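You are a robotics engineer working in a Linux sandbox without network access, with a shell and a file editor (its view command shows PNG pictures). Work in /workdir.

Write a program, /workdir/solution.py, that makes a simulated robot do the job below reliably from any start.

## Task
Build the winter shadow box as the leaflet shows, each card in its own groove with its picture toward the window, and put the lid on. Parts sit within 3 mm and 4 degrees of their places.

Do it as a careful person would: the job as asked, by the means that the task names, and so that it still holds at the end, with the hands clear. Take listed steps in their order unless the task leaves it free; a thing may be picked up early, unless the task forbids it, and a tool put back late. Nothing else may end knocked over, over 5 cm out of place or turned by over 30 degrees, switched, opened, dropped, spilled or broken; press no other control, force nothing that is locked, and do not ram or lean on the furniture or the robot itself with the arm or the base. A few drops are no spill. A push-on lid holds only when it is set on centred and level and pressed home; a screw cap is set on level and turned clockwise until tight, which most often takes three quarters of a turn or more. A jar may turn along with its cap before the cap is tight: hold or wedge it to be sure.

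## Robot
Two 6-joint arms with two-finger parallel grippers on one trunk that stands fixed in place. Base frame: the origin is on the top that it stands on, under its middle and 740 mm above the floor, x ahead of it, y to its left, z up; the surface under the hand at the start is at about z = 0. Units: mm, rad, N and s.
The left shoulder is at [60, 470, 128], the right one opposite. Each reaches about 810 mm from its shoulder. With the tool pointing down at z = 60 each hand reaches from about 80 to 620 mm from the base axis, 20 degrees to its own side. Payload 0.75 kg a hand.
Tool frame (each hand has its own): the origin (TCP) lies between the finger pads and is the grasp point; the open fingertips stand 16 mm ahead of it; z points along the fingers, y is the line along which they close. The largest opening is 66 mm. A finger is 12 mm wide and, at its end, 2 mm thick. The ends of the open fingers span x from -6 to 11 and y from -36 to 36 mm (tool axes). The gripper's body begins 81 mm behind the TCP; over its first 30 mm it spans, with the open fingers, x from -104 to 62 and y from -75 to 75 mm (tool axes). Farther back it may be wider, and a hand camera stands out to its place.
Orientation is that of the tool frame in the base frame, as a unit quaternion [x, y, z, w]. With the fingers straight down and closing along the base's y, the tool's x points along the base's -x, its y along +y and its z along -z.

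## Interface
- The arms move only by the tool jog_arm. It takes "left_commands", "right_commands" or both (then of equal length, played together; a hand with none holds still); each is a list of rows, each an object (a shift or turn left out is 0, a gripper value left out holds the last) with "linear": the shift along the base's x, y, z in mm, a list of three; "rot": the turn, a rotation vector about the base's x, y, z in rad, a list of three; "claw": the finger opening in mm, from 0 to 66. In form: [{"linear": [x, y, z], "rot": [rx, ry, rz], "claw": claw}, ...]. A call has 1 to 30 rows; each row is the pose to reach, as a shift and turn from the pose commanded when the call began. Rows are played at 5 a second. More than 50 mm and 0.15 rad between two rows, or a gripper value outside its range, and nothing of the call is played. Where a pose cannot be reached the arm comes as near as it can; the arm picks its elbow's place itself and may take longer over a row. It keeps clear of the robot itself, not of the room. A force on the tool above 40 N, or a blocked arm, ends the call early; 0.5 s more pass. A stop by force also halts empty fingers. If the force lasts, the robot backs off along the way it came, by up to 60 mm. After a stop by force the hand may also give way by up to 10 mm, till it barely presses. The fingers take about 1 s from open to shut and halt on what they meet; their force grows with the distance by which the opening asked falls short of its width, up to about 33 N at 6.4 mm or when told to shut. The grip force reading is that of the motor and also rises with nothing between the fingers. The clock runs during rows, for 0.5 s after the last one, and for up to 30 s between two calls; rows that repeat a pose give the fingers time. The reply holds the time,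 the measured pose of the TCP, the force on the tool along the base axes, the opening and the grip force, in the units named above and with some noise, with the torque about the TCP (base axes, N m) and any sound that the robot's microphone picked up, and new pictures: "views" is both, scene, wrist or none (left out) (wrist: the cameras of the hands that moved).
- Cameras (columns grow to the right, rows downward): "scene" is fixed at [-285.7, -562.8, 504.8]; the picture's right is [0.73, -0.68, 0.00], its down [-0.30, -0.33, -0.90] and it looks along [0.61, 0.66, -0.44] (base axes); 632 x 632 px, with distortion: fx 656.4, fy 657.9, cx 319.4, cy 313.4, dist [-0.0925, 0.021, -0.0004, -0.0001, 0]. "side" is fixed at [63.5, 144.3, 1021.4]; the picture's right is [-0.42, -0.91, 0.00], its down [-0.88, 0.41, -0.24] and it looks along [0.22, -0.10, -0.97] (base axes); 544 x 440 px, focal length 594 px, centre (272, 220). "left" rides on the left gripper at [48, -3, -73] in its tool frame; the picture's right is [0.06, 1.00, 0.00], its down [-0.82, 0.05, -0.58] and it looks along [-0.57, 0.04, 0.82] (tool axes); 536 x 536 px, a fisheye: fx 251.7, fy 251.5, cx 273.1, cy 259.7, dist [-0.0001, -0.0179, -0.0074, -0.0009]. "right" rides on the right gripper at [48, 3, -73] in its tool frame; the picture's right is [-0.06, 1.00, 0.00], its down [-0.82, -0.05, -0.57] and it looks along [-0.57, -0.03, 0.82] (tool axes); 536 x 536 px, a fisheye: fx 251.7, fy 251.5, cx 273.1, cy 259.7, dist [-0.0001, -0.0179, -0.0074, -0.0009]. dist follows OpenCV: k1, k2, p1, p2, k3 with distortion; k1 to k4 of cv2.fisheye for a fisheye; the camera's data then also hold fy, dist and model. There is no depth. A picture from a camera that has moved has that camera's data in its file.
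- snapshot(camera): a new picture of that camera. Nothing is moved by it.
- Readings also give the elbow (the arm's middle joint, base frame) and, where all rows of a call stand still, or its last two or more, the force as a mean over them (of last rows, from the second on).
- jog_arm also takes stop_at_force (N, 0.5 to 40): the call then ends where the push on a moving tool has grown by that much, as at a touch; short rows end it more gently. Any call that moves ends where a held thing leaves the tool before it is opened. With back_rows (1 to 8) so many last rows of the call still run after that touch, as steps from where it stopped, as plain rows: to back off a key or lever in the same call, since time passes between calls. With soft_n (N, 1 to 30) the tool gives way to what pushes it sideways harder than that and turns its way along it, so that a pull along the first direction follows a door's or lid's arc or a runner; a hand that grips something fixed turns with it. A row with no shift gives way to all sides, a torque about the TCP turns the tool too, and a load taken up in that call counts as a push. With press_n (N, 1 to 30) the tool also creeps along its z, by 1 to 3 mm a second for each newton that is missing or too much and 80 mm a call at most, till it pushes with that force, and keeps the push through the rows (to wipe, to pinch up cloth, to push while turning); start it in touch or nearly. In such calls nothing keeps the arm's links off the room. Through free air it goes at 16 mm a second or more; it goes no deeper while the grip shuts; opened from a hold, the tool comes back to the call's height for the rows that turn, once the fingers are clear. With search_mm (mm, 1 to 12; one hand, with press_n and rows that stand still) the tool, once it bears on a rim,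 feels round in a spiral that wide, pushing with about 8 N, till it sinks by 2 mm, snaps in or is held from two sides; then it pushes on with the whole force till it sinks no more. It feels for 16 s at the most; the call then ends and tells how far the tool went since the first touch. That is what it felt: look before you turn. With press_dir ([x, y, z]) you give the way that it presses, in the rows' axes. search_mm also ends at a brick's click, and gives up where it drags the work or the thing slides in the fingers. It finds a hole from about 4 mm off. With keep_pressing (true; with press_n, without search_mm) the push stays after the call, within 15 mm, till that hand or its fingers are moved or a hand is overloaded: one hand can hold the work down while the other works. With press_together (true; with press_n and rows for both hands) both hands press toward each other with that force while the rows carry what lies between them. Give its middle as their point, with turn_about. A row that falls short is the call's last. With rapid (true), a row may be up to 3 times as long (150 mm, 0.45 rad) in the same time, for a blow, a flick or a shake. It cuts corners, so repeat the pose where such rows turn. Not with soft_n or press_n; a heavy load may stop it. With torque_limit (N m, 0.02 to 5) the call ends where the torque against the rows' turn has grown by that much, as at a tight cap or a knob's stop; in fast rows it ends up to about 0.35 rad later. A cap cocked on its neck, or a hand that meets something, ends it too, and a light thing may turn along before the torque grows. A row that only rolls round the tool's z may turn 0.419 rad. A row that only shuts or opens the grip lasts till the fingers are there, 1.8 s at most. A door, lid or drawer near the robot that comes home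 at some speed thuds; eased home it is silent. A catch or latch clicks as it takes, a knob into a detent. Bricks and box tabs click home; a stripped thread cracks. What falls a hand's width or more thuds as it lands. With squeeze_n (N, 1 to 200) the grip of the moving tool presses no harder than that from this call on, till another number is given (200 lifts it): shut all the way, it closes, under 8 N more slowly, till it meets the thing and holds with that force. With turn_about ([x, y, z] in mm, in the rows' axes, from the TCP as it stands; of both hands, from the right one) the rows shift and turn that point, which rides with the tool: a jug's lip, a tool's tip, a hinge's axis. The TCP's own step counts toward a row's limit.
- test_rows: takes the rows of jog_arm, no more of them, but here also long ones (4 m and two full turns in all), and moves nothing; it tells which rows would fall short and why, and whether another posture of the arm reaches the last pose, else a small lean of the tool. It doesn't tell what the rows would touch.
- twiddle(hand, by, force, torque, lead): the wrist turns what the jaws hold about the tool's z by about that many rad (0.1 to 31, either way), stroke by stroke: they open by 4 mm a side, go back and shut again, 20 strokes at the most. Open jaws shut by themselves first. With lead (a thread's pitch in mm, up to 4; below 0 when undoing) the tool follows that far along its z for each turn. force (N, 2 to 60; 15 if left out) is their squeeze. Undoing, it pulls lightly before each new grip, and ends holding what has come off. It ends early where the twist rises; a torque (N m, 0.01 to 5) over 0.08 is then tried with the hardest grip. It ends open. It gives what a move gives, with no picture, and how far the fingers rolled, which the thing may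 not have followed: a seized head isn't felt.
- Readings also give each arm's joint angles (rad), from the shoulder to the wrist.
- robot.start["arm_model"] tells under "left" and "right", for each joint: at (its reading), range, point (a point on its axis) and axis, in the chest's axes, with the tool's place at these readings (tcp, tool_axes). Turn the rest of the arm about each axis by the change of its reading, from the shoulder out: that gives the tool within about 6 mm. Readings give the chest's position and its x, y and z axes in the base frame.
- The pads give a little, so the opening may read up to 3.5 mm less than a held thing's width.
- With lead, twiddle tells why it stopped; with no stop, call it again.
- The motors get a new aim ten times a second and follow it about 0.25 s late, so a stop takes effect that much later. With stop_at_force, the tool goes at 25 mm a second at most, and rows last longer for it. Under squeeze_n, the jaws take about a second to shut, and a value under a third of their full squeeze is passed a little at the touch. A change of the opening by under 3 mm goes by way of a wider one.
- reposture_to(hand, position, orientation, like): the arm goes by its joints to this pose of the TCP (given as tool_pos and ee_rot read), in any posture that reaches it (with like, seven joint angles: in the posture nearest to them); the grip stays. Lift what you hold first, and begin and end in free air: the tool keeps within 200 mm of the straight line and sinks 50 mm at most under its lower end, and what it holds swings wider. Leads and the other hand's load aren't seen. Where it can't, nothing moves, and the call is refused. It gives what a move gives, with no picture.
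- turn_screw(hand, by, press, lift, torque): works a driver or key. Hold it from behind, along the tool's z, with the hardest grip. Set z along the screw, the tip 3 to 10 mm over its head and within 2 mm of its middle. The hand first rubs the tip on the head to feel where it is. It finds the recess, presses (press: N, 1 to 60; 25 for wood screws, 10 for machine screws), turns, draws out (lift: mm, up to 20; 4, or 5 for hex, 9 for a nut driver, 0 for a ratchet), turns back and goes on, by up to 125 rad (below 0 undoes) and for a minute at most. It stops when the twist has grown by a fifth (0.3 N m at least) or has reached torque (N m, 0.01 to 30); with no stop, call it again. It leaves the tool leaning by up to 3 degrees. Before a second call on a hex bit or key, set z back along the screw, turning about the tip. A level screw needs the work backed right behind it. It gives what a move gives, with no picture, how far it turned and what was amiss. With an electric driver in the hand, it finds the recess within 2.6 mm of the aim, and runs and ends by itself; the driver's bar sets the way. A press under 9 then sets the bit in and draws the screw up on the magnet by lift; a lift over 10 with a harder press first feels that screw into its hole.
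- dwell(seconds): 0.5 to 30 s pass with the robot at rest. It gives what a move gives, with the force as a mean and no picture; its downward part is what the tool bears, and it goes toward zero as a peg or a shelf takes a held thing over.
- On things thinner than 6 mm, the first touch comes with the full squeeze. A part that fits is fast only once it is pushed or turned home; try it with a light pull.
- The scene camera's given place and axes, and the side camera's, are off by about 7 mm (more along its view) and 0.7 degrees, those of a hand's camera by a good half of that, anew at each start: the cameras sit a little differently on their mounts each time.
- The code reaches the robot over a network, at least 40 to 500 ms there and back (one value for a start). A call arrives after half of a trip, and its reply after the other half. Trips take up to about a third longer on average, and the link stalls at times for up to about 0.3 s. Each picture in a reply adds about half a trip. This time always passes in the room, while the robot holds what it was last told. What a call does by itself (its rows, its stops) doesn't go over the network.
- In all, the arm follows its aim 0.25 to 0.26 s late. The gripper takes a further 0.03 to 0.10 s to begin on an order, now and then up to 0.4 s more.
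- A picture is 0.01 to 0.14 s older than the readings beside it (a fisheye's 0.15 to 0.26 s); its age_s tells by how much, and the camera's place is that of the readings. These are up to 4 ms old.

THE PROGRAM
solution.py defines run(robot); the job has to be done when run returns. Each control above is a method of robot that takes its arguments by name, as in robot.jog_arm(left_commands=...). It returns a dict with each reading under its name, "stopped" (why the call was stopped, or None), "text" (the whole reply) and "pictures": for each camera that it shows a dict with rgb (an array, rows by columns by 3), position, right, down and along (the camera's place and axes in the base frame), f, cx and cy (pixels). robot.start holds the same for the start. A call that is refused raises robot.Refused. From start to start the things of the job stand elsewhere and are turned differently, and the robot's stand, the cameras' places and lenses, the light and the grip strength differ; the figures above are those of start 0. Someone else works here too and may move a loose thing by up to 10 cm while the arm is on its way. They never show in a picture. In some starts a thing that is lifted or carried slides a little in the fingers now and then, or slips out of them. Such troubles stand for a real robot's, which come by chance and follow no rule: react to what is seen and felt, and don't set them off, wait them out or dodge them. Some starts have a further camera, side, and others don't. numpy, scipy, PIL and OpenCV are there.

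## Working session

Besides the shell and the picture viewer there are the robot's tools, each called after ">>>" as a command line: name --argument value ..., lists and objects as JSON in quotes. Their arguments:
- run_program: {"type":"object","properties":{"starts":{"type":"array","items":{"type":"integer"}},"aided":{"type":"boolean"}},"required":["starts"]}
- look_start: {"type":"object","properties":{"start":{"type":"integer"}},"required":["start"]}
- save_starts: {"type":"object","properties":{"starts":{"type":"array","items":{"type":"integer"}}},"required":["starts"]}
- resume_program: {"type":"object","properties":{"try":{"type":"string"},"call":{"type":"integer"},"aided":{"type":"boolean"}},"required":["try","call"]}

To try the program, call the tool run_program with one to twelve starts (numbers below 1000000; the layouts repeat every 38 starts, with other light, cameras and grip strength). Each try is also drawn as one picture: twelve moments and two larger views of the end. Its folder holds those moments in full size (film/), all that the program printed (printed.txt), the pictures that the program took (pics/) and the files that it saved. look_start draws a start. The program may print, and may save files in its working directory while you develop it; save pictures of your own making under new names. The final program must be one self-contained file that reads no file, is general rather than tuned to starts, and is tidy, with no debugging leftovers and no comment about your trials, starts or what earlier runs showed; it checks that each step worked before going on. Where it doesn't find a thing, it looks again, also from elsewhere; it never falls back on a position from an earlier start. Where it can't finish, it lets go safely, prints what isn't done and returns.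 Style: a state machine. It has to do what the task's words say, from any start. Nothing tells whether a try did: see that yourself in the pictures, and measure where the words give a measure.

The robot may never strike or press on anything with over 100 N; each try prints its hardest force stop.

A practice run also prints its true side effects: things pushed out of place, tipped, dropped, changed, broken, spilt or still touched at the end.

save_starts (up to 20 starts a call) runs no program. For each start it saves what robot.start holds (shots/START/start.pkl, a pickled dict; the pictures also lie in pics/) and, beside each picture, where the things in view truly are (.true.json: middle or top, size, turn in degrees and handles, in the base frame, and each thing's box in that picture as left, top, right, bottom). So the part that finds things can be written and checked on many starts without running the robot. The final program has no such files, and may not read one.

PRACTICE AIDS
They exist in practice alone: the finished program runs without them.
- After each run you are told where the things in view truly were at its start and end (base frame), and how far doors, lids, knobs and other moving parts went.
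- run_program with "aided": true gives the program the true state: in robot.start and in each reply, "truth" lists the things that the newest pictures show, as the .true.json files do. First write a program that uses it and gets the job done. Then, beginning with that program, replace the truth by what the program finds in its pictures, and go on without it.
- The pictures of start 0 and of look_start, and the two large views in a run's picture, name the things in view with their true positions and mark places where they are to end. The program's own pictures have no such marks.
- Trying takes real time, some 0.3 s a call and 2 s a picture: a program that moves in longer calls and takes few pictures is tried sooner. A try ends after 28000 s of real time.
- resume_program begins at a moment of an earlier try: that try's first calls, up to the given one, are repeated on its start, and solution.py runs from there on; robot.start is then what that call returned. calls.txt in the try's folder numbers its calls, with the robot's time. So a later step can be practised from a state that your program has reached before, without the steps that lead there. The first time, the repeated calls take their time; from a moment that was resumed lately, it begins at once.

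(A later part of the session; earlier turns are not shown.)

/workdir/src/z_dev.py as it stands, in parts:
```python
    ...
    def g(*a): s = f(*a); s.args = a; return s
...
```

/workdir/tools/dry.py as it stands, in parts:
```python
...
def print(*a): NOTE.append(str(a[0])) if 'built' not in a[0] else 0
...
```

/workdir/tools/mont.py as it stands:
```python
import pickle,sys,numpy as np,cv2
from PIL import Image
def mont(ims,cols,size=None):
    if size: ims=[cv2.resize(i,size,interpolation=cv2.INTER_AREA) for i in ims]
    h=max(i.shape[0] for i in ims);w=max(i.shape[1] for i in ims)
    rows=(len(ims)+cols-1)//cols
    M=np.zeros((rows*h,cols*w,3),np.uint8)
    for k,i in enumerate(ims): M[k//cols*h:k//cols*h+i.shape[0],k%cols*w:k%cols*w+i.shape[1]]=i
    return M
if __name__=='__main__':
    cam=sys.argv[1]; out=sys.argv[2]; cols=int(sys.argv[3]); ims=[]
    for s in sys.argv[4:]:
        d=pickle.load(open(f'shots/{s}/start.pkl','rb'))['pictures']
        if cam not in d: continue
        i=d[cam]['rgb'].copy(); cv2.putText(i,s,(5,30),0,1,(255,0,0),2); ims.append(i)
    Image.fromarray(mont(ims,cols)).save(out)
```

```bash
cd /workdir && cat src/b_vision.py src/c_shapes.py
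```

```text
# ------------------------------------------------------------------ pictures and edge fitting

class Picture:
    """A hand camera's picture with its lens, and a mask of the part that shows the room."""

    def __init__(self, data):
        self.rgb = np.asarray(data["rgb"])
        self.focal = np.array([data["f"], data.get("fy", data["f"])], float)
        self.centre = np.array([data["cx"], data["cy"]], float)
        self.dist = np.asarray(data["dist"], float)
        axes = np.array([data["right"], data["down"], data["along"]], float).T
        self.read_pose = pose(data["position"], nearest_rotation(axes))
        self.log = np.log(cv2.GaussianBlur(self.rgb.astype(np.float32), (0, 0), 0.7) + 25)
        rows, cols = np.indices(self.rgb.shape[:2])
        height, width = rows.shape
        self.free = np.hypot(rows - height / 2, cols - width / 2) < 0.5 * min(rows.shape) - 12
        self.free &= np.hypot(rows - self.centre[1], cols - self.centre[0]) < 0.5 * min(rows.shape) - 8

    def leave_out(self, outlines):
        """Takes polygons, given in the camera's frame, out of the free part of the picture."""
        covered = np.zeros(self.free.shape, np.uint8)
        for corners in outlines:
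            ends = np.roll(corners, -1, axis=0)
            dense = np.linspace(corners, ends, 30, axis=1).reshape(-1, 3)
            cv2.fillPoly(covered, [np.round(self.project(dense)).astype(np.int32)], 1)
        self.free &= cv2.dilate(covered, np.ones((9, 9), np.uint8)) == 0

    def project(self, points):
        """Pixels of points given in the camera's frame."""
        radius = np.hypot(points[..., 0], points[..., 1]) + 1e-9
        angle = np.minimum(np.arctan2(radius, points[..., 2]), 1.35)
        k, a2 = self.dist, angle * angle
        scale = angle * (1 + a2 * (k[0] + a2 * (k[1] + a2 * (k[2] + a2 * k[3])))) / radius
        return points[..., :2] * scale[..., None] * self.focal + self.centre

    def inside(self, mask, uv):
        col = np.clip(np.round(uv[..., 0]).astype(int), 0, mask.shape[1] - 1)
        row = np.clip(np.round(uv[..., 1]).astype(int), 0, mask.shape[0] - 1)
        return mask[row, col]

    @staticmethod
    def sample(image, uv):
        uv = uv.astype(np.float32)
        return cv2.remap(image, uv[..., 0], uv[..., 1], cv2.INTER_LINEAR, borderMode=cv2.BORDER_REPLICATE)

    def slopes(self, uv, normal, reach, step=0.5):
        """Change of log colour per pixel along each normal, within reach of uv."""
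        offsets = np.arange(-reach - step, reach + 1.5 * step, step)
        line = uv[:, None] + offsets[None, :, None] * normal[:, None]
        along = normal[:, None, ::-1] * [0.8, -0.8]
        ahead, behind = line + 0.6 * normal[:, None], line - 0.6 * normal[:, None]
        change = sum(self.sample(self.log, ahead + s * along) - self.sample(self.log, behind + s * along)
                     for s in (-1, 1))
        return offsets, change / 2.4


Edge = namedtuple("Edge", "a b bright tag mode facing", defaults=(None, "", None, None))
Fit = namedtuple("Fit", "pose modes score support information")


class Shape:
    """Straight edges of a thing, the boxes that may hide them, and ways in which it may deform.

    An edge's `bright` points to its brighter side where that is known. Its `mode` maps
    points to their shifts per unit of each deformation. With `facing` it shows only from that side.
    """

    def __init__(self, edges, boxes=(), mode_spread=(), spacing=3.0):
        self.edges, self.mode_spread = edges, np.array(mode_spread, float)
        self.boxes = np.array(boxes, float).reshape(-1, 2, 3)
        points, along, bright, tags, modes, index = [], [], [], [], [], []
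        for i, edge in enumerate(edges):
            a, span = np.array(edge.a, float), np.subtract(edge.b, edge.a)
            count = max(1, int(round(np.linalg.norm(span) / spacing)))
            run = a + np.outer((np.arange(count) + 0.5) / count, span)
            points.append(run)
            along += [span / count] * count
            bright += [np.zeros(3) if edge.bright is None else edge.bright] * count
            tags += [edge.tag] * count
            index += [i] * count
            modes.append(edge.mode(run) if edge.mode else np.zeros((count, len(self.mode_spread), 3)))
        self.points, self.modes = np.concatenate(points), np.concatenate(modes)
        self.along, self.bright = np.array(along, float), np.array(bright, float)
        self.tags, self.index = np.array(tags), np.array(index)
        self.facing = np.array([np.zeros(3) if e.facing is None else e.facing for e in edges])[self.index]

    def bent(self, modes):
        return self.points + np.einsum("nkj,k->nj", self.modes, modes)

    def strokes(self, T, modes):
        """The two ends of each edge."""
        points = apply(T, self.bent(modes))
        return [points[self.index == i][[0, -1]] for i in range(len(self.edges))]


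def hidden(points, eye, boxes, skin=0.2):
    """Which points lie behind one of the axis-parallel boxes, seen from eye."""
    if not len(boxes):
        return np.zeros(len(points), bool)
    ray = eye - points
    ray = np.where(np.abs(ray) < 1e-9, 1e-9, ray)[:, None]
    near, far = (boxes[None, :, 0] + skin - points[:, None]) / ray, (boxes[None, :, 1] - skin - points[:, None]) / ray
    enter, leave = np.minimum(near, far).max(2), np.maximum(near, far).min(2)
    return ((enter < leave) & (leave > 0) & (enter < 1)).any(1)


Sight = namedtuple("Sight", "index uv normal sign weight")


def sight(pic, shape, T, modes, blockers=()):
    """Where the visible edge points of a shape at pose T (camera frame) fall in the picture."""
    points = shape.bent(modes)
    seen = apply(T, points)
    uv = pic.project(seen)
    ok = pic.inside(pic.free, uv)
    ok &= (unit(inv(T)[:3, 3] - points) * shape.facing).sum(1) > -0.06
    ok[ok] = ~hidden(shape.points[ok], inv(T)[:3, 3], shape.boxes)
    for frame, boxes in blockers:
        ok[ok] = ~hidden(apply(inv(frame), seen[ok]), inv(frame)[:3, 3], boxes)
    index = np.nonzero(ok)[0]
    seen, uv = seen[index], uv[index]
    tangent = (pic.project(seen + 0.1 * shape.along[index] @ T[:3, :3].T) - uv) * 10
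    normal = unit(tangent)[:, ::-1] * [1, -1]
    sign = ((pic.project(seen + 0.1 * shape.bright[index] @ T[:3, :3].T) - uv) * normal).sum(1) * 10
    sign = np.where(np.abs(sign) > 0.15, np.sign(sign), 0)
    return Sight(index, uv, normal, sign, np.minimum(np.linalg.norm(tangent, axis=1) / 3, 1.5))


def edge_strength(pic, view, reach):
    offsets, slope = pic.slopes(view.uv, view.normal, reach)
    strength = np.sqrt((slope ** 2).mean(2) + 2 * slope.var(2))
    wrong_way = view.sign[:, None] * slope.mean(2) < 0
    return offsets, np.where(wrong_way, 0, strength)


def edge_peaks(pic, view, reach):
    """Sub-pixel offsets and trust (0 to 1) of all edges that cross each point's normal."""
    offsets, strength = edge_strength(pic, view, reach)
    left, mid, right = strength[:, :-2], strength[:, 1:-1], strength[:, 2:]
    peak = (mid > left) & (mid >= right) & (mid > 0.012)
    fine = np.clip(0.25 * (left - right) / np.minimum(left - 2 * mid + right, -1e-9), -0.25, 0.25)
    return offsets[1:-1] + fine, np.where(peak, mid ** 2 / (mid ** 2 + 0.035 ** 2), 0)


def image_jacobian(pic, shape, T, modes, view):
    """Pixels along the normals per shift and turn of the shape (own axes) and per deformation."""
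    points = shape.bent(modes)[view.index]
    seen = apply(T, points)
    per_mm = np.stack([((pic.project(seen + 0.01 * T[:3, k]) - view.uv) * view.normal).sum(1) * 100
                       for k in range(3)], 1)
    return np.hstack([per_mm, np.cross(points, per_mm), np.einsum("nkj,nj->nk", shape.modes[view.index], per_mm)])


def assess(pic, shape, T, modes, blockers=()):
    """For each tag, how much of its edges is met in the picture and how much is in view."""
    view = sight(pic, shape, T, modes, blockers)
    if not len(view.index):
        return {}
    found, trust = edge_peaks(pic, view, 1.5)
    match = (trust * np.exp(-0.5 * (found / 0.7) ** 2)).max(1) * view.weight
    tags = shape.tags[view.index]
    return {tag: np.array([match[tags == tag].sum(), view.weight[tags == tag].sum()]) for tag in set(tags)}


def evidence(support):
    return sum(met - 0.45 * shown for met, shown in support.values())


def fit_shape(pic, shape, start, modes, prior, reaches=(3, 2, 1.5), blockers=()):
    """Moves a shape from its start pose (camera frame) onto the picture's edges.

    prior is (pose, 6 x 6 information in that pose's own axes). The fit's information is
    what the edges alone tell about the pose.
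    """
    T, count = start, len(shape.mode_spread)
    pull = np.zeros((6 + count, 6 + count))
    pull[:6, :6], pull[6:, 6:] = prior[1], np.diag(shape.mode_spread ** -2.0)
    for reach in reaches:
        view = sight(pic, shape, T, modes, blockers)
        if len(view.index) < 8:
            return Fit(T, modes, 0.0, {}, np.zeros((6, 6)))
        found, trust = edge_peaks(pic, view, reach)
        J = image_jacobian(pic, shape, T, modes, view)
        away, step = np.r_[to_six(inv(prior[0]) @ T), modes], np.zeros(6 + count)
        for width in reach * np.array([0.7, 0.55, 0.45, 0.35, 0.3, 0.3]):
            liking = trust * np.exp(-0.5 * ((found - (J @ step)[:, None]) / width) ** 2)
            best = liking.argmax(1)[:, None]
            target = np.take_along_axis(found, best, 1)[:, 0]
            weight = np.take_along_axis(liking, best, 1)[:, 0] * view.weight / (0.5 + width) ** 2
            total = J.T @ (J * weight[:, None]) + pull
            step = np.linalg.solve(total, J.T @ (weight * target) - pull @ away)
        T, modes = T @ from_six(step), modes + step[6:]
    support = assess(pic, shape, T, modes, blockers)
    met, shown = sum(support.values(), np.zeros(2))
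    return Fit(T, modes, met / (shown + 10), support, np.linalg.inv(np.linalg.inv(total)[:6, :6]) - prior[1])


def likely_poses(pic, shape, start, modes, covariance, blockers=(), keep=3):
    """Starts for a fit: poses and deformations near start under which many edges are met."""
    view = sight(pic, shape, start, modes, blockers)
    if len(view.index) < 8:
        return []
    J = image_jacobian(pic, shape, start, modes, view)
    root = np.zeros((J.shape[1],) * 2)
    root[:6, :6], root[6:, 6:] = np.linalg.cholesky(covariance), np.diag(shape.mode_spread)
    wander = np.linalg.norm(J @ root, axis=1)
    reach = int(np.clip(2.5 * np.percentile(wander, 80), 4, 24))
    found, trust = edge_peaks(pic, view, reach)
    trust = (trust * view.weight[:, None]).astype(np.float32)
    dice, rows = np.random.default_rng(0), np.arange(len(J))
    tries = dice.normal(size=(1500, len(root)))
    for blur in (2.5, 1.8, 1.3, 1.0, 0.8):
        bell = np.exp(-0.5 * (np.arange(-14, 15) * 0.5 / blur) ** 2)
        table = np.max([np.roll(trust, k - 14, 1) * b for k, b in enumerate(bell) if b > 0.05], 0)
        table = np.pad(table, ((0, 0), (1, 1)))
        moves = (tries @ (J @ root).T).astype(np.float32)
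        columns = np.clip(2 * (moves + reach) + 1.5, 0, table.shape[1] - 1).astype(int)
        worth = table[rows, columns].sum(1) / view.weight.sum() - 0.002 * (tries ** 2).sum(1)
        leaders = []
        for i in np.argsort(-worth)[:300]:
            if len(leaders) < 4 * keep and all(np.abs(moves[i] - moves[j]).mean() > 1.0 for j in leaders):
                leaders.append(i)
        narrow = np.linalg.inv((J @ root).T @ (J @ root) / (len(J) * (0.5 * blur) ** 2) + 4 * np.eye(len(root)))
        jitter = dice.normal(size=(len(leaders), 80, len(root))) @ np.linalg.cholesky(narrow).T
        jitter[:, 0] = 0
        best, tries = tries[leaders], (tries[leaders][:, None] + jitter).reshape(-1, len(root))
    return [(start @ from_six(step), modes + step[6:]) for step in best[:keep] @ root.T]


def nearby_fits(pic, shape, start, modes, information, blockers=()):
    """Several fits within what information leaves open round start."""
    starts = [(start, modes)] + likely_poses(pic, shape, start, modes, np.linalg.inv(information), blockers)
    return [fit_shape(pic, shape, T, bend, (start, information), blockers=blockers) for T, bend in starts]


def best_fit(*search):
    return max(nearby_fits(*search), key=lambda fit: fit.score)


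def spread(mm, degrees, about=(0, 0, 0)):
    """Information of a pose that is known to so many mm and degrees about a point of its own."""
    lever = np.eye(6)
    lever[:3, 3:] = np.cross(np.eye(3), about).T
    sigma = np.r_[np.broadcast_to(mm, 3), np.broadcast_to(degrees, 3) * DEG]
    return lever.T @ np.diag(sigma ** -2.0) @ lever


def sweep(pic, camera, level, centre, radius, yaws, keep=4, cell=2.5):
    """Poses on the table, within radius of centre, at which some level edges match best."""
    half = int((radius + 115) / cell)
    size, rim = 2 * half + 1, int(112 / cell)
    ticks = (np.arange(size) - half) * cell
    east, north = np.meshgrid(ticks + centre[0], ticks + centre[1])
    layers = {}
    for height in {e.a[2] for e in level}:
        uv = pic.project(apply(inv(camera), np.dstack([east, north, np.full_like(east, height)])))
        flat = cv2.GaussianBlur(pic.sample(pic.log, uv), (0, 0), 0.8)
        layers[height] = np.dstack([flat, pic.inside(pic.free, uv).astype(np.float32)])
    found = []
    for yaw in yaws:
        warp = cv2.getRotationMatrix2D((half, half), yaw / DEG, 1.0)
        maps = {}
        for height, layer in layers.items():
            turned = cv2.warpAffine(layer, warp, (size, size))
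            colour, free = np.ascontiguousarray(turned[..., :3]), turned[..., 3] > 0.99
            slope = [cv2.Sobel(colour, cv2.CV_32F, 1 - k, k, scale=0.125) for k in (0, 1)]
            grey = [cv2.transform(s, np.full((1, 3), 1 / 3, np.float32)) for s in slope]
            power = [3 * cv2.transform(s * s, np.full((1, 3), 1 / 3, np.float32)) - 2 * g * g
                     for s, g in zip(slope, grey)]
            for k in (0, 1):
                clear = np.maximum(power[k] - 3 * power[1 - k], 0) / (power[k] + 0.02 ** 2)
                for sign in (-1, 0, 1):
                    answer = cv2.dilate(clear * (sign * grey[k] >= 0), np.ones((3, 3), np.uint8))
                    maps[height, k, sign] = np.cumsum(np.where(free, answer, np.float32(0.25)), axis=k)
        total, length = 0, 0
        for e in level:
            low, high = np.round(np.sort([e.a[:2], e.b[:2]], axis=0) / cell).astype(int)
            k = int(high[0] - low[0] > high[1] - low[1])
            sums = maps[e.a[2], k, 0 if e.bright is None else int(np.sign(e.bright[k]))]
            total = total + (sums[rim + high[1]:size - rim + high[1], rim + high[0]:size - rim + high[0]]
                             - sums[rim + low[1]:size - rim + low[1], rim + low[0]:size - rim + low[0]])
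            length += (high - low).max()
        for _ in range(3):
            row, col = np.unravel_index(total.argmax(), total.shape)
            place = standing(*centre[:2], yaw) @ pose((ticks[rim + col], ticks[rim + row], 0))
            found.append((total[row, col] / length, place))
            total[max(row - 4, 0):row + 5, max(col - 4, 0):col + 5] = 0
    chosen = []
    for score, place in sorted(found, key=lambda item: -item[0]):
        if len(chosen) < keep and all(np.linalg.norm(gap(place, other) / [6, 6, 6, 1, 1, 7 * DEG]) > 1
                                      for _, other in chosen):
            chosen.append((score, place))
    return chosen


# ------------------------------------------------------------------ the things of the job
# Case, racks and cards: x along the cards, -y the way the pictures and the window face, z up.

CARD_HALF, CARD_HEIGHT = 65.0, 105.0
CARD_BOX = ((-CARD_HALF, -1, 0), (CARD_HALF, 1, CARD_HEIGHT))
RIM, FLOOR = 134.0, 22.5
WALL_IN, WALL_OUT = (65.5, 44.0), (71.5, 50.0)
GROOVES = 38.5 - 11.0 * np.arange(8)
RACK, SLOTS, SLOT_FLOOR, PIVOT = (73.0, 76.0, 20.0), (-60.0, -20.0, 20.0, 60.0), 8.0, 14.0
LID, KNOB, PLUG = (74.0, 53.0, 12.3), (12.8, 34.0), 6.0
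LID_BOX = ((-LID[0], -LID[1], 0), LID)
FINGER = np.array([(-27.8, 7.28, -55), (-2.1, 0.04, 16), (7.44, 0.04, 16), (7.44, 2.37, 16), (13.15, 14.26, -12)])


def ring(half_x, half_y, z, tag, bright=0):
    """Edges of a level rectangle; bright is 1 where the outside is brighter, -1 the inside."""
    edges = []
    for s in (-1, 1):
        edges.append(Edge((s * half_x, -half_y, z), (s * half_x, half_y, z), bright * s * X if bright else None, tag))
        edges.append(Edge((-half_x, s * half_y, z), (half_x, s * half_y, z), bright * s * Y if bright else None, tag))
    return edges


def case_shape(filled=0):
    """The case with cards in its first so many grooves."""
    (xi, yi), (xo, yo) = WALL_IN, WALL_OUT
    edges = ring(xo + 0.1, yo + 0.1, RIM, "rim") + ring(xi - 0.1, yi - 0.1, RIM, "rim", 1)
    edges += ring(74, 53, 0, "foot")
    edges += [Edge((-60, -y, z), (60, -y, z), None, "window") for y, z in ((yi, 125), (yo, 125), (53, 21))]
    boxes = [((-xo, yi, 0), (xo, yo, RIM)), ((-xo, -yo, 125), (xo, -yi, RIM)), ((-74, -53, 0), (74, 53, 21))]
    for s in (-1, 1):
        boxes.append(((min(s * xi, s * xo), -yo, 0), (max(s * xi, s * xo), yo, RIM)))
        edges += [Edge((s * xo, t * yo, 26), (s * xo, t * yo, 130), None, "corner") for t in (-1, 1)]
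        for y in GROOVES[filled:]:
            edges += [Edge((s * 60.5, y + t * 1.5, 40), (s * 60.5, y + t * 1.5, 121), t * Y, "rib") for t in (-1, 1)]
    if filled:
        boxes.append(((-xi, GROOVES[filled - 1] - 1, FLOOR), (xi, yi, FLOOR + CARD_HEIGHT)))
    return Shape(edges, boxes)


def rack_shape(stocked):
    """A rack with cards in the slots that are stocked; the lean of each card is a deformation."""
    (xr, yr, top), edges = RACK, []
    boxes = [((-xr, -yr, 0), (xr, yr, top))]
    for k, y in enumerate(SLOTS):
        def lean(points, k=k):
            shifts = np.zeros((len(points), len(SLOTS), 3))
            shifts[:, k, 1] = (points[:, 2] - PIVOT) / (SLOT_FLOOR + CARD_HEIGHT - PIVOT)
            return shifts

        high = SLOT_FLOOR + CARD_HEIGHT
        for s in (-1, 1):
            if stocked[k]:
                facing = Y if s < 0 else None
                edges.append(Edge((-CARD_HALF, y + s, high), (CARD_HALF, y + s, high), None, f"top{k}", lean, facing))
                edges += [Edge((t * CARD_HALF, y + s, top + 3), (t * CARD_HALF, y + s, high), None, "side", lean,
                               None if s > 0 else unit(Y - 0.2 * t * X)) for t in (-1, 1)]
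            else:
                edges.append(Edge((-CARD_HALF, y + 1.3 * s, top), (CARD_HALF, y + 1.3 * s, top), s * Y, f"slot{k}"))
        if stocked[k]:
            boxes.append(((-CARD_HALF, y - 1, SLOT_FLOOR), (CARD_HALF, y + 1, high)))
    edges += ring(xr, yr, top, "block") + ring(xr, yr, 0, "foot")
    return Shape(edges, boxes, [3.0] * len(SLOTS))


def card_shape():
    x, top = CARD_HALF, CARD_HEIGHT
    edges = []
    for s in (-1, 1):
        edges += [Edge((-x, s, z), (x, s, z), None, "long") for z in (0, top)]
        edges += [Edge((t * x, s, 0), (t * x, s, top), None, "short") for t in (-1, 1)]
    return Shape(edges, [CARD_BOX])


def lid_shape():
    """The knob's top and the plate's outline: of each side the upper or the lower edge, whichever lies outermost."""
    (xl, yl, top), (radius, high) = LID, KNOB
    rim = [(radius * np.cos(a), radius * np.sin(a), high) for a in np.linspace(0, 2 * np.pi, 25)]
    edges = [Edge(a, b, None, "knob") for a, b in zip(rim, rim[1:])]
    for z, tag, way in ((top, "plate", -1), (PLUG, "under", 1)):
        edges += [edge._replace(bright=None, facing=way * edge.bright) for edge in ring(xl, yl, z, tag, 1)]
    boxes = [((-xl, -yl, PLUG), LID), ((-0.8 * radius, -0.8 * radius, top), (0.8 * radius, 0.8 * radius, high))]
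    return Shape(edges, boxes, spacing=2.5)


def finger_corners(width, side):
    """Tool frame: a finger's root, the two ends of its tip, and a point on its back."""
    return FINGER * [1, side, 1] + [0, side * width / 2, 0]


def finger_shape(width):
    edges = []
    for side in (-1, 1):
        root, tip, nose, nail, back = finger_corners(width, side)
        edges += [Edge(root, tip, -side * Y, "inner"), Edge(tip, nose, -side * Y, "tip"),
                  Edge(nail, back, side * Y, "back")]
    return Shape(edges, spacing=1.2)


def gripper_outlines(width):
    """Polygons in the tool frame that cover the gripper as its camera sees it."""
    outlines = [np.array([(-50, -300, -70), (-50, 300, -70), (-50, 300, -100), (-50, -300, -100)], float)]
    for side in (-1, 1):
        rest = np.array([(12, 29, -22), (16, 24, -28), (16, 300, -28), (-19, 300, -75), (-19, 1, -75)])
        outlines.append(np.vstack([finger_corners(width, side), rest * [1, side, 1] + [0, side * width / 2, 0]]))
    return outlines
```

```bash
cd /workdir && cat src/f_arm.py; cat tools/l2.py tools/l4.py; ls exp tools
```

```text
# ------------------------------------------------------------------ the arms

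class Trouble(Exception):
    """A step did not work out."""


class Stopped(Trouble):
    """The robot ended a move early."""


class Stuck(Trouble):
    """Trying again would not help."""


class Arm:
    """Moves one hand to true poses. It leads each soft joint by its sag and its friction."""

    SAG = np.array([0, 22, 8.8, 29, 27, 0]) * 1e-3
    DRAG = np.array([2, 8, 5, 2.3, 2.8, 2.2]) * 1e-3
    JERK = 2e-3
    TEAMS = [[j for j in range(6) if n >> j & 1] for n in range(1, 64)]

    def __init__(self, robot, side, belief):
        self.robot, self.side, self.belief = robot, side, belief
        start = robot.start
        chest = pose(start["chest position"], np.array(start["chest axes"], float).T)
        self.chain = Chain(start["arm_model"][side], chest)
        belief.enter_arm(side)
        self.q = np.array(start[side + "_joint angles"])[JOINTS]
        self.read(start)
        self.trim = np.zeros((2, 6))
        self.aim = self.q + self.lead(self.q, np.zeros(6, int))
        self.command = self.chain.forward(self.aim)
        self.mount = inv(self.read_pose) @ Picture(start["pictures"][side]).read_pose
        self.load, self.in_step = None, False

    def read(self, reply):
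        axes = Rotation.from_quat(reply[self.side + "_ee_rot"]).as_matrix()
        self.read_pose = pose(reply[self.side + "_tool_pos"], axes)
        coarse = np.array(reply[self.side + "_joint angles"])[JOINTS]
        fine = self.chain.inverse(self.read_pose, coarse)
        q = coarse if fine is None else fine
        self.belief.arm_moved(self.side, np.linalg.norm(q - self.q))
        self.q, self.width = q, reply[self.side + "_width"]
        self.force = np.array(reply[self.side + "_force"]) #D

    def wake(self):
        """Makes a small move to a given pose, after which the commanded pose is known."""
        for step in ((0, 0, 10), (0, 0, -10), (15, 0, -25), (0, 20, -25), (0, -20, -25)):
            goal = pose(step) @ self.read_pose
            try:
                reply = self.robot.reposture_to(hand=self.side, position=goal[:3, 3].tolist(),
                                                orientation=Rotation.from_matrix(goal[:3, :3]).as_quat().tolist())
            except self.robot.Refused:
                print('  refused', self.side, step) #D
                continue
            self.read(reply)
            self.command = self.read_pose if reply["stopped"] else goal
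            self.aim, self.in_step = self.chain.inverse(self.command, self.q), not reply["stopped"]
            return

    def tool(self, q=None):
        offsets, hand = self.belief.offsets(self.side)
        return self.chain.forward((self.q if q is None else q) + offsets) @ hand

    def camera(self):
        return self.tool() @ self.mount

    def solve(self, T, seed=None):
        """Joint readings at which the hand truly is at T, or None."""
        offsets, hand = self.belief.offsets(self.side)
        q = self.chain.inverse(T @ inv(hand), None if seed is None else seed + offsets)
        return None if q is None else q - offsets

    def room(self, T):
        q = self.solve(T)
        return -1.0 if q is None else self.chain.room(q)

    def jog(self, rows, **options):
        try:
            reply = self.robot.jog_arm(**{self.side + "_commands": rows}, **options)
        except self.robot.Refused as refusal:
            raise Trouble(f"a move was refused: {refusal}") from None
        self.read(reply)
        return reply

    def snapshot(self):
        return Picture(self.jog([{"linear": [0, 0, 0]}], views="wrist")["pictures"][self.side])

    def picture(self):
        pic = self.snapshot()
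        pic.leave_out([apply(inv(self.mount), corners) for corners in gripper_outlines(self.width)])
        return pic

    def play(self, aims, claw=None, **options):
        """Sends joint aims as rows; rows are put in between where two lie far apart."""
        poses, last = [], self.command
        opening = {} if claw is None else {"claw": float(claw)}
        for T in map(self.chain.forward, aims):
            step = gap(last, T)
            count = int(max(np.linalg.norm(step[:3]) / 45, np.linalg.norm(step[3:]) / 0.14)) + 1
            poses += [between(last, T, (k + 1) / count) for k in range(count)]
            last = T
        for first in range(0, len(poses), 30):
            part = poses[first:first + 30]
            steps = [gap(self.command, T).tolist() for T in part]
            rows = [{"linear": step[:3], "rot": step[3:], **opening} for step in steps]
            reply = self.jog(rows, **options)
            if reply["stopped"]:
                self.command, self.aim, self.in_step = self.read_pose, self.q.copy(), False
                raise Stopped(reply["stopped"])
            self.command = part[-1]
        self.aim = np.array(aims[-1])

    def lead(self, q, heading):
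        """How far the aims must lie beyond the joints while these turn the given ways."""
        burden = self.chain.burden(q)
        drag = self.DRAG + 0.01 * SHOULDER * np.abs(burden)
        trim = np.where(heading, self.trim[(heading + 1) // 2, range(6)], self.trim.mean(0))
        return heading * drag - self.SAG * burden + trim

    def follow(self, path, claw=None, learn=True, **options):
        """Takes the joints through the readings in path; a joint that need not turn keeps its aim."""
        start, turning_point, heading, aims = self.q.copy(), self.q.copy(), np.zeros(6, int), []
        for q in path:
            moving = np.abs(q - turning_point) > 0.0005
            heading[moving], turning_point[moving] = np.sign(q - turning_point)[moving], q[moving]
            aims.append(np.where(heading, q, start) + self.lead(q, heading))
        self.play(aims + [aims[-1]], claw, **options)
        if learn:
            short, stuck = path[-1] - self.q, np.abs(self.q - start) < 0.0008
            change = np.where(stuck, 0.5 * short + 0.001 * heading, 0.35 * short) * np.abs(heading)
            self.trim[(heading + 1) // 2, range(6)] += change
            self.trim = np.clip(self.trim, -0.012, 0.012)

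    def line(self, goals, pace=12.0):
        """Joint readings along straight lines through the goals, pace mm a row."""
        path, last = [self.q], self.tool()
        for goal in goals:
            step = gap(last, goal)
            count = int(max(np.linalg.norm(step[:3]), 300 * np.linalg.norm(step[3:])) / pace) + 1
            for k in range(count):
                q = self.solve(between(last, goal, (k + 1) / count), path[-1])
                if q is None or self.chain.room(q) < 0:
                    raise Trouble(f"the {self.side} arm cannot reach")
                path.append(q)
            last = goal
        return path[1:]

    def go(self, *goals, pace=12.0, **options):
        self.follow(self.line(goals, pace), **options)

    def levers(self, frame):
        """Shift and turn of a frame that rides on the tool, in its own axes, per turn of each joint."""
        tool, J = self.chain.jacobian(self.q + self.belief.offsets(self.side)[0])
        return adjoint(inv(self.tool() @ frame) @ pose(tool[:3, 3])) @ J

    def miss(self, goal, frame):
        """What is left to go until a frame that rides on the tool is at goal: mm and degrees in its axes."""
        return to_six(inv(self.tool() @ frame) @ goal) / [1, 1, 1, DEG, DEG, DEG]

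    def nudge(self, miss, frame, tolerance, **options):
        """Makes up for a small miss with as few joints as will do, since each joint moves in jerks."""
        J = self.levers(frame) / np.array([1, 1, 1, DEG, DEG, DEG])[:, None] / np.array(tolerance)[:, None]
        wanted, choices = miss / tolerance, []
        for team in self.TEAMS:
            step = np.zeros(6)
            step[team] = np.linalg.solve(J[:, team].T @ J[:, team] + 1e3 * np.eye(len(team)), J[:, team].T @ wanted)
            left = np.maximum(np.abs(wanted - J @ step) - 0.4, 0)
            choices.append((20 * left @ left + ((self.JERK * J[:, team]) ** 2).sum(), step))
        step = min(choices, key=lambda choice: choice[0])[1]
        count = int(np.abs(step).max() / 0.008) + 2
        self.follow(np.linspace(self.q, self.q + step, count + 1)[1:], **options)

    def settle(self, goal, frame, tolerance, tries=12):
        """Corrects until a frame that rides on the tool is within tolerance of goal."""
        for n in range(tries + 1):
            miss = self.miss(goal, frame)
            if (np.abs(miss) <= np.multiply(tolerance, 1 + 0.1 * max(n - 6, 0))).all():
                return True
            if n < tries:
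                self.nudge(miss, frame, tolerance)
        return False

    def grip(self, opening, **options):
        self.play([self.aim] * 3, opening, **options)
"""collect logged card views"""
from dev import *
import os
out=[]
for d in sorted(glob.glob('/workdir/runs/02[3-9]_*/log.pkl')):
    run=d.split('/')[3]
    if run in('029_start80',): continue
    g=Log(run)
    for l in g.L:
        if l['kind']=='fit' and l['name']=='load' and len(l['shape']['boxes'])==1:
            p=g.pics[l['n']]; out.append((run,l['n'],round(l['fit'][2],2),p['width']>50,len([f for f in g.fits(l['n']) if f['name']=='case' and f['pose'] is not None])))
pickle.dump(out,open('/workdir/v/views.pkl','wb'))
for ins in (True,False):
    s=np.sort([o[2] for o in out if o[3]==ins]); print('inspect' if ins else 'handover',len(s),s[:25],np.median(s))
print([o for o in out if o[2]<0.56])
import pickle,numpy as np
np.set_printoptions(suppress=True,precision=2,linewidth=220)
out=sum((pickle.load(open(f'/workdir/v/l3_{k}.pkl','rb')) for k in (0,1)),[])
for ins in (True,False):
    o=[x for x in out if x[2]==ins]
    T=np.array([x[3][0] for x in o]); W=[x[3][np.abs(x[3][:,1])>5] for x in o]
    for name,f in (('score',lambda a:a[...,2]),('evid',lambda a:a[...,3]),('seen',lambda a:a[...,4]),('b5',lambda a:a[...,5]),('b8',lambda a:a[...,6]),('b12',lambda a:a[...,7]),('score*b12',lambda a:a[...,2]*a[...,7]),('score*b8',lambda a:a[...,2]*a[...,6])):
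        t=f(T); w=np.array([f(x).max() for x in W])
        print(ins,name,'true low',np.sort(t)[:8],'wrong high',np.sort(w)[-8:],'beaten',(w>t).sum())
exp:
lid.py
lid1.py
lid2.py
pick.py
servo.py
servo2.py
stuck.py
stuck2.py
survey.py
trouble.py

tools:
arm.py
base0.py
base1.py
build.py
c1.py
c2.py
c3.py
c4.py
cv.py
dev.py
dry.py
e_tmp.py
ed.py
f1.py
f2.py
f3.py
f4.py
f5.py
fc.py
fct.py
feas.py
g1.py
g2.py
g3.py
g4.py
g5.py
geo.py
h1.py
hand1.py
hand1t.py
hand2t.py
j1.py
kin.py
l1.py
l2.py
l3.py
l4.py
l5.py
lv.py
m1.py
m2.py
m3.py
m4.py
m5.py
mont.py
mv.py
nc.py
p1.py
p2.py
p3.py
p4.py
p5.py
pv.py
r1.py
r2.py
res.py
s1.py
show.py
sl.py
st.py
summ.py
summ2.py
t1.py
t2.py
t3.py
t4.py
t5.py
t6.py
t7.py
t8.py
t9.py
```

```bash
cd /workdir && cat tools/l3.py; echo ------; cat tools/l5.py; echo -----; cat tools/dev.py; echo ----; cat exp/trouble.py; cat tools/build.py; nproc
```

```text
from dev import *
views=pickle.load(open('/workdir/v/views.pkl','rb'))[int(sys.argv[1])::2]
def band(pic,T,inset=4):
    pts=np.concatenate([np.linspace(e.a,e.b,26) for e in ring(CARD_HALF-inset,CARD_HEIGHT/2-inset,0,'')])
    side=np.sign(inv(T)[1,3])
    uv=pic.project(apply(T,np.c_[pts[:,0],np.full(len(pts),side),pts[:,1]+CARD_HEIGHT/2]))
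    uv=uv[pic.inside(pic.free,uv)]
    if len(uv)<5: return [0,0,0,0]
    c=pic.sample(pic.log,uv[None])[0]; d=c-np.median(c,0)
    size=np.sqrt(0.35*d.mean(1)**2+3*d.var(1))
    return [len(uv)/len(pts)]+[(size<t).mean() for t in (0.05,0.08,0.12)]
out=[]; last=None
for run,n,sc,ins,_ in views:
    if run!=last: g=Log(run); last=run
    r,arm=rebuild(g,n); pic=g.pic(n); holder=r.other(arm); load=holder.load
    true=[f for f in g.fits(n) if f['name']=='load'][0]['fit'][0]
    lever=adjoint(load.pose); info=lever.T@spread(*load.play,about=PAD)@lever; bl=r.blockers(arm,load)
    hand=true@inv(load.pose); end=grip_of(load.pose).end
    res=[]
    for a in (0,-100,-84,-70,-56,-42,-28,-17,17,28,42,56,70,84,100):
        f=best_fit(pic,load.shape,hand@about(PAD,a*DEG*Y)@load.pose,np.zeros(0),info,bl)
        d=to_six(inv(true)@f.pose)
        res.append([a,d[4]/DEG,f.score,evidence(f.support),*band(pic,f.pose)])
    out.append((run,n,ins,np.array(res)))
pickle.dump(out,open(f'/workdir/v/l3_{sys.argv[1]}.pkl','wb'))
------
from dev import *
_p=print
import builtins
ims=[]
for d in sorted({x.split(":")[0] for x in sys.argv[1:]}):
    d=d.split('/')[-1]; g=Log(d); first=None
    for n,l in g.pics.items():
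        st=l.get('state'); 
        if st is None: continue
        ld=st['arms'][l['side']][3]
        islid = ld is not None and not st['things'][3][5]
        if not islid: first=None; continue
        r,a=rebuild(g,n)
        if first is None:
            held=a.load.pose; first=pose(-apply(held,KNOB[1]*Z)[1]*Y)@held
        a.load=Load('lid',first); pic=g.pic(n)
        globals()['print']=lambda *a,**k:None
        f=r.load_seen(a,pic,a)
        globals()['print']=_p
        print(d,n,round(np.arccos(min(1,-first[2,2]))/DEG),'%.2f'%f.score,to_six(inv(a.tool()@first)@f.pose)*[1,1,1,57,57,57],sup(f))
        if (d,n) in [tuple((x.split(':')[0],int(x.split(':')[1]))) for x in sys.argv[1:]]:
            ims.append(label(overlay(pic,[(a.load.shape,inv(a.camera())@f.pose,None)],sc=1.5),f'{d} {n}'))
if ims: save(ims,2)
-----
import sys,pickle,glob,json,time
import numpy as np
from PIL import Image
np.set_printoptions(suppress=True,precision=2,linewidth=220)
for f in sorted(glob.glob('/workdir/src/[a-y]_*.py')): exec(compile(open(f).read(),f,'exec'))
from mont import mont
def overlay(pic,items,sc=2,img=None,mask=None):
    if img is None: img=cv2.resize(pic.rgb,None,fx=sc,fy=sc,interpolation=cv2.INTER_CUBIC)
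    for shape,T,modes,*c in items:
        v=sight(pic,shape,T,np.zeros(len(shape.mode_spread)) if modes is None else modes)
        for u in (v.uv+.5)*sc-.5: cv2.circle(img,tuple(np.round(u*16).astype(int)),10 if sc>1 else 4,c[0] if c else (0,255,0),-1,cv2.LINE_AA,4)
    return img
def save(ims,cols,name='a'): Image.fromarray(mont(ims,cols)).save(f'/workdir/v/{name}.png')
def label(i,t): cv2.putText(i,str(t),(5,22),0,0.6,(255,0,0),2); return i
def shot(s): return pickle.load(open(f'/workdir/shots/{s}/start.pkl','rb'))
def layout(s):
    th={}
    for f in glob.glob(f'/workdir/shots/{s}/pics/*.true.json'):
        for t in json.load(open(f))['things']: th[t['name']]=t
    return th
def tpose(t): return standing(*t['centre'][:2],t['yaw']*DEG)
def sup(f): return ' '.join(f'{k}:{a:.0f}/{b:.0f}' for k,(a,b) in sorted(f.support.items()))
class Log:
    def __init__(s,d):
        s.L=pickle.load(open(glob.glob(f'/workdir/runs/{d}/log.pkl')[0],'rb')); s.pics={l['n']:l for l in s.L if l['kind']=='pic'}
    def pic(s,n,mask=True):
        l=s.pics[n]; p=Picture(dict(l['data'],rgb=cv2.imdecode(l['png'],1)))
        if mask: p.leave_out([apply(inv(l['mount']),c) for c in gripper_outlines(l['width'])])
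        return p
    def fits(s,n): return [l for l in s.L if l['kind']=='fit' and l['n']==n]
def mkshape(d):
    sh=Shape.__new__(Shape); sh.facing=0*d['points']; sh.__dict__.update(d); return sh
def dev_fit(*a): pass
class Stub:
    class Refused(Exception): pass
def rebuild(g,n):
    """Room as it was when picture n was taken"""
    s=[l for l in g.L if l['kind']=='start'][0]; rb=Stub(); rb.start=dict(s['start'],pictures=s['pictures'])
    r=Room(rb); st=g.pics[n]['state']; al=[r.case,*r.racks,r.lid]; b=r.belief
    b.covariance=st['cov'].copy(); b.errors={k:v.copy() for k,v in st['errors'].items()}; b.slots={(al[k] if isinstance(k,int) else k):v for k,v in st['slots'].items()}
    r.things=[]
    for t,(P,last,modes,size,args,present) in zip(al,st['things']):
        t.pose,t.last,t.modes,t.size=P,last,modes,size
        if args is not None: t.shape=(case_shape if t.name=='case' else rack_shape)(*args)
        if present: r.things.append(t)
    for side,(q,w,m,ld) in st['arms'].items():
        a=r.arms[side]; a.q,a.width,a.mount=q.copy(),w,m
        if ld is not None: a.load=Load(ld[1] if isinstance(ld[1],str) else 'card' if ld[1][1][1]<2 else 'lid',ld[0]); a.load.corner=ld[2]
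    return r,r.arms[g.pics[n]['side']]
----
DONE = set()
def once(key):
    if key in DONE: return False
    DONE.add(key); return True
def dev_drop(job, arm, card):
    rng = np.random.default_rng(int(abs(card[0, 3]) * 100))
    G = inv(arm.load.pose); end = job.holds[0].grip.end
    if job.placed == 0 and once('h1'):
        s = rng.uniform(10, 45); print('  DROP in slot', s)
        arm.go(dipped(card @ pose((0, 0, 14)), -end, 10) @ G, dipped(card @ pose((end * s, 0, 5)), -end, 12) @ G, pace=5, learn=False)
        arm.grip(6); arm.go(raised(arm.tool(), 40)); arm.grip(0)
    if job.placed == 4 and once('drop'):
        s = rng.uniform(20, 35); print('  DROP from above', s)
        arm.go(dipped(card @ pose((end * s, 0, rng.uniform(16, 35))), -end, 15) @ G, pace=8, learn=False)
        arm.grip(4); arm.go(raised(arm.tool(), 30)); arm.grip(0)
def displace(job, thing):
    rng = np.random.default_rng(int(abs(thing.pose[0, 3]) * 100)); a = rng.uniform(0, 6.28); d = rng.uniform(30, 100)
    thing.pose = pose((d * np.cos(a), d * np.sin(a), 0)) @ thing.pose @ turn(rng.uniform(-10, 10) * DEG * Z); print('  DISPLACE', thing.name, d)
_cc, _pc = Job.carry_card, Job.pick_card
def carry_card(self):
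    if self.placed == 1 and len(self.holds) == 1 and once('case'): displace(self, self.case)
    return _cc(self)
def pick_card(self):
    if self.placed == 2 and once('rack'): displace(self, self.stock[self.card][0])
    return _pc(self)
Job.carry_card, Job.pick_card = carry_card, pick_card
import sys,glob
s=''.join(open(f).read() for f in sorted(glob.glob('/workdir/src/[a-y]_*.py')))
if len(sys.argv)==1: s=''.join(l for l in s.splitlines(True) if not l.rstrip().endswith('#D'))
else:
    s=s.replace('\ndef run(robot):','\ndef job_run(robot):')+open('/workdir/src/z_dev.py').read()
    if sys.argv[1]!='dev': s+='\n\n'+open(sys.argv[1]).read()
compile(s,'solution.py','exec'); open('/workdir/solution.py','w').write(s); print(s.count('\n'),'lines')
2
```

```bash
cd /workdir && grep -h "in hand" runs/0{1[5-9],2*}_*/trace.txt | grep -v lid | python3 -c "
import sys,numpy as np
np.set_printoptions(suppress=True,precision=1,linewidth=200)
A=np.array([[float(x) for x in l.split('[')[1].split(']')[0].split()] for l in sys.stdin])
print(len(A)); B=A[np.argsort(-np.abs(A[:,4]))]; print(B[:30][:,[0,2,4]].T)
print(np.percentile(np.abs(A[:,4]),[25,50,75,90,95]))
"; grep -h -A1 "in hand" runs/0{1[5-9],2*}_*/trace.txt | grep -v lid | grep -v '^--' | paste - - | python3 -c "
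import sys,numpy as np
np.set_printoptions(suppress=True,precision=1,linewidth=200)
R=[]
for l in sys.stdin:
    p=l.split('[')
    try:
        a=[float(x) for x in p[1].split(']')[0].split()]; g=[float(x) for x in p[2].split(']')[0].split()]
        if 'grip' in l and len(g)==4: R.append([a[0]*g[0],a[2],a[4]*g[0]])
    except Exception as e: pass
R=np.array(R); print(len(R)); print(R[np.argsort(-np.abs(R[:,2]))][:30].T)
"; sed -n 1,60p tools/dry.py
```

```text
187
[[ -5.1   2.4   0.8   0.1   2.6   2.6  -1.6   0.7  -1.7  -1.2   2.7  -1.9   0.6  -3.1   0.4   1.   -2.4  -0.6   0.   -2.2   0.2  -0.9   0.4   0.9  -0.8   1.1   2.1  -1.6   0.5   0.6]
 [-10.  -16.5 -10.2 -10.  -12.1 -11.3 -11.   -7.   -6.5 -11.3  15.6  -6.   -5.9  -8.1  -8.3  -4.5  11.4  -4.   -4.2  -3.8  -4.2  -4.4  -4.6  -4.   -2.3  -4.    3.   -3.5  -3.5  -3.2]
 [ 19.9 -17.5 -10.7  -9.5  -9.1  -8.4   8.3   8.1   7.    6.8   6.8   6.6   6.4   6.1  -6.1   5.9   5.3  -4.8  -4.8   4.5  -4.4   4.4  -4.3  -4.3  -4.2  -4.2  -4.2   4.2   4.1  -4. ]]
[0.2 0.6 3.2 4.6 6.8]
165
[[  5.1   2.4   0.8   0.1   2.6   2.6   1.6  -0.7   1.7   1.2   2.7   1.9  -0.6   0.4  -1.    2.4   0.    2.2   0.2   0.9   0.4   0.9  -0.8   2.1   1.1   1.6  -0.5   0.6   0.6  -0.1]
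 [-10.  -16.5 -10.2 -10.  -12.1 -11.3 -11.   -7.   -6.5 -11.3  15.6  -6.   -5.9  -8.3  -4.5  11.4  -4.2  -3.8  -4.2  -4.4  -4.6  -4.   -2.3   3.   -4.   -3.5  -3.5  -3.2  -4.4  -3.9]
 [-19.9 -17.5 -10.7  -9.5  -9.1  -8.4  -8.3  -8.1  -7.   -6.8   6.8  -6.6  -6.4  -6.1  -5.9  -5.3  -4.8  -4.5  -4.4  -4.4  -4.3  -4.3  -4.2  -4.2  -4.2  -4.2  -4.1  -4.   -4.   -3.9]]
"""kinematic dry run of the whole job: dry.py seed starts..."""
import sys,glob,pickle,json,time
src=''.join(l for f in sorted(glob.glob('/workdir/src/[a-y]_*.py')) for l in open(f) if not l.rstrip().endswith('#D'))
exec(compile(src,'sol','exec'))
np.set_printoptions(suppress=True,precision=2,linewidth=220)
def layout(s):
    th={}
    for f in glob.glob(f'/workdir/shots/{s}/pics/*.true.json'):
        for t in json.load(open(f))['things']: th[t['name']]=t
    return th
def tpose(t): return standing(*t['centre'][:2],t['yaw']*DEG)
class Rb: pass
NOTE=[]
def play(self,aims,claw=None,**o):
    if claw is not None: self.width=max(claw,1.3)
Arm.play=play
def follow(self,path,claw=None,learn=True,**o):
    self.q=np.array(path[-1])
    if claw is not None: self.width=claw
Arm.follow=follow
Arm.wake=lambda s: None
Arm.picture=lambda s: None
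Room.calibrate_hand=lambda s,a: None
Room.track=lambda s,a,t,p,slid=1: Fit(None,t.modes,0.8,{},None)
Room.load_seen=lambda s,a,p,h: Fit(h.tool()@h.load.pose,None,0.8,{},None)
def far_corner(*a): return np.array([-1,1])
def holds_knob(a): return True
_lh=Job.lid_heights
Job.lid_heights=lambda s,l: np.maximum(_lh(s,l),0)
def dev_drop(*a): pass
_d=Room.detour
def detour(s,*a): r=_d(s,*a); NOTE.append('detour' if r else 'NOWAY'); return r
Room.detour=detour
_f=Room.face_views
def fv(s,arm,T):
    r=_f(s,arm,T); NOTE.append('c'+str(len(r))) if len(r)<2 else 0; return r
Room.face_views=fv
_w=Job.watch
def watch(s,px): return _w(s,px) and s.inspections>0
Job.watch=watch
_p=Job.carry_lid
def cl(s): NOTE.append('lid:%s%d>%s'%(s.errand.arm.side[0],np.arccos(min(1,-s.errand.arm.load.pose[2,2]))/DEG+.5,s.errand.base.name)); return _p(s)
Job.carry_lid=cl
_h=Job.hand_over
def ho(s): NOTE.append('HO'); return _h(s)
Job.hand_over=ho
say=print
def print(*a): NOTE.append(str(a[0])) if 'built' not in a[0] else 0
import os,traceback
if os.environ.get("TB"):
    _i=Trouble.__init__
    def ti(s,*a): _i(s,*a); say([(f.name,f.lineno) for f in traceback.extract_stack()[2:-1]],job.placed,[(h.arm.side,h.grip) for h in job.holds])
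    Trouble.__init__=ti
seed=int(sys.argv[1])
for s in map(int,sys.argv[2:]) if sys.argv[2:] else range(38):
    rb=Rb(); rb.start=pickle.load(open(f'/workdir/shots/{s}/start.pkl','rb')); job=Job(rb); room=job.room; th=layout(s); t0=time.time(); NOTE.clear()
    rng=np.random.default_rng(seed*100+s)
    for side in room.arms: room.belief.errors[side,'joints']=rng.normal(size=6)*np.array([0.02,0.015,0.02,0.035,0.035,0.035])*(seed>0); room.arms[side].in_step=True
    room.put(room.case,tpose(th['shadow box case'])); room.put(room.lid,tpose(th['shadow box lid'])); job.stock={}
    for r,names in zip(room.racks,(('mountain','arch','village','foil'),('snowman','sky','tree','forest'))):
```

```bash
cd /workdir/tools && python3 -c "
import pickle,numpy as np
np.set_printoptions(suppress=True,precision=2,linewidth=220)
out=sum((pickle.load(open(f'/workdir/v/l3_{k}.pkl','rb')) for k in (0,1)),[])
for ins in (True,False):
    o=[x for x in out if x[2]==ins]
    T=np.array([x[3][0] for x in o]); W=[x[3][np.abs(x[3][:,1])>5] for x in o]
    print(ins,len(o),np.percentile(T[:,3],[0,2,5,10,25,50,75]).round(),np.percentile(T[:,2],[0,2,5,10,25,50,75]), np.sort([w[:,3].max() for w in W])[-8:])
"; sed -n 60,80p dry.py
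```

```text
True 107 [13. 26. 30. 47. 68. 85. 98.] [0.49 0.53 0.56 0.61 0.68 0.75 0.78] [-16.78 -15.75 -15.05 -10.81  -7.76  -2.22  -0.92   2.17]
False 34 [24. 26. 26. 28. 35. 41. 44.] [0.58 0.59 0.59 0.61 0.65 0.69 0.72] [3.15 4.18 4.29 4.3  4.78 5.97 6.21 9.18]
    for r,names in zip(room.racks,(('mountain','arch','village','foil'),('snowman','sky','tree','forest'))):
        room.put(r,between(tpose(th[names[0]+' card']),tpose(th[names[3]+' card']),.5))
        for n in names: job.stock[n]=(r,int(np.argmin(abs(np.array(SLOTS)-apply(inv(r.pose),th[n+' card']['centre'])[1]))))
    job.faced=True
    job.run()
    import itertools
    say(s,' '.join(k+('x%d'%n if (n:=len(list(g)))>1 else '') for k,g in itertools.groupby(NOTE))[:230],'%.0fs'%(time.time()-t0),flush=True)
```

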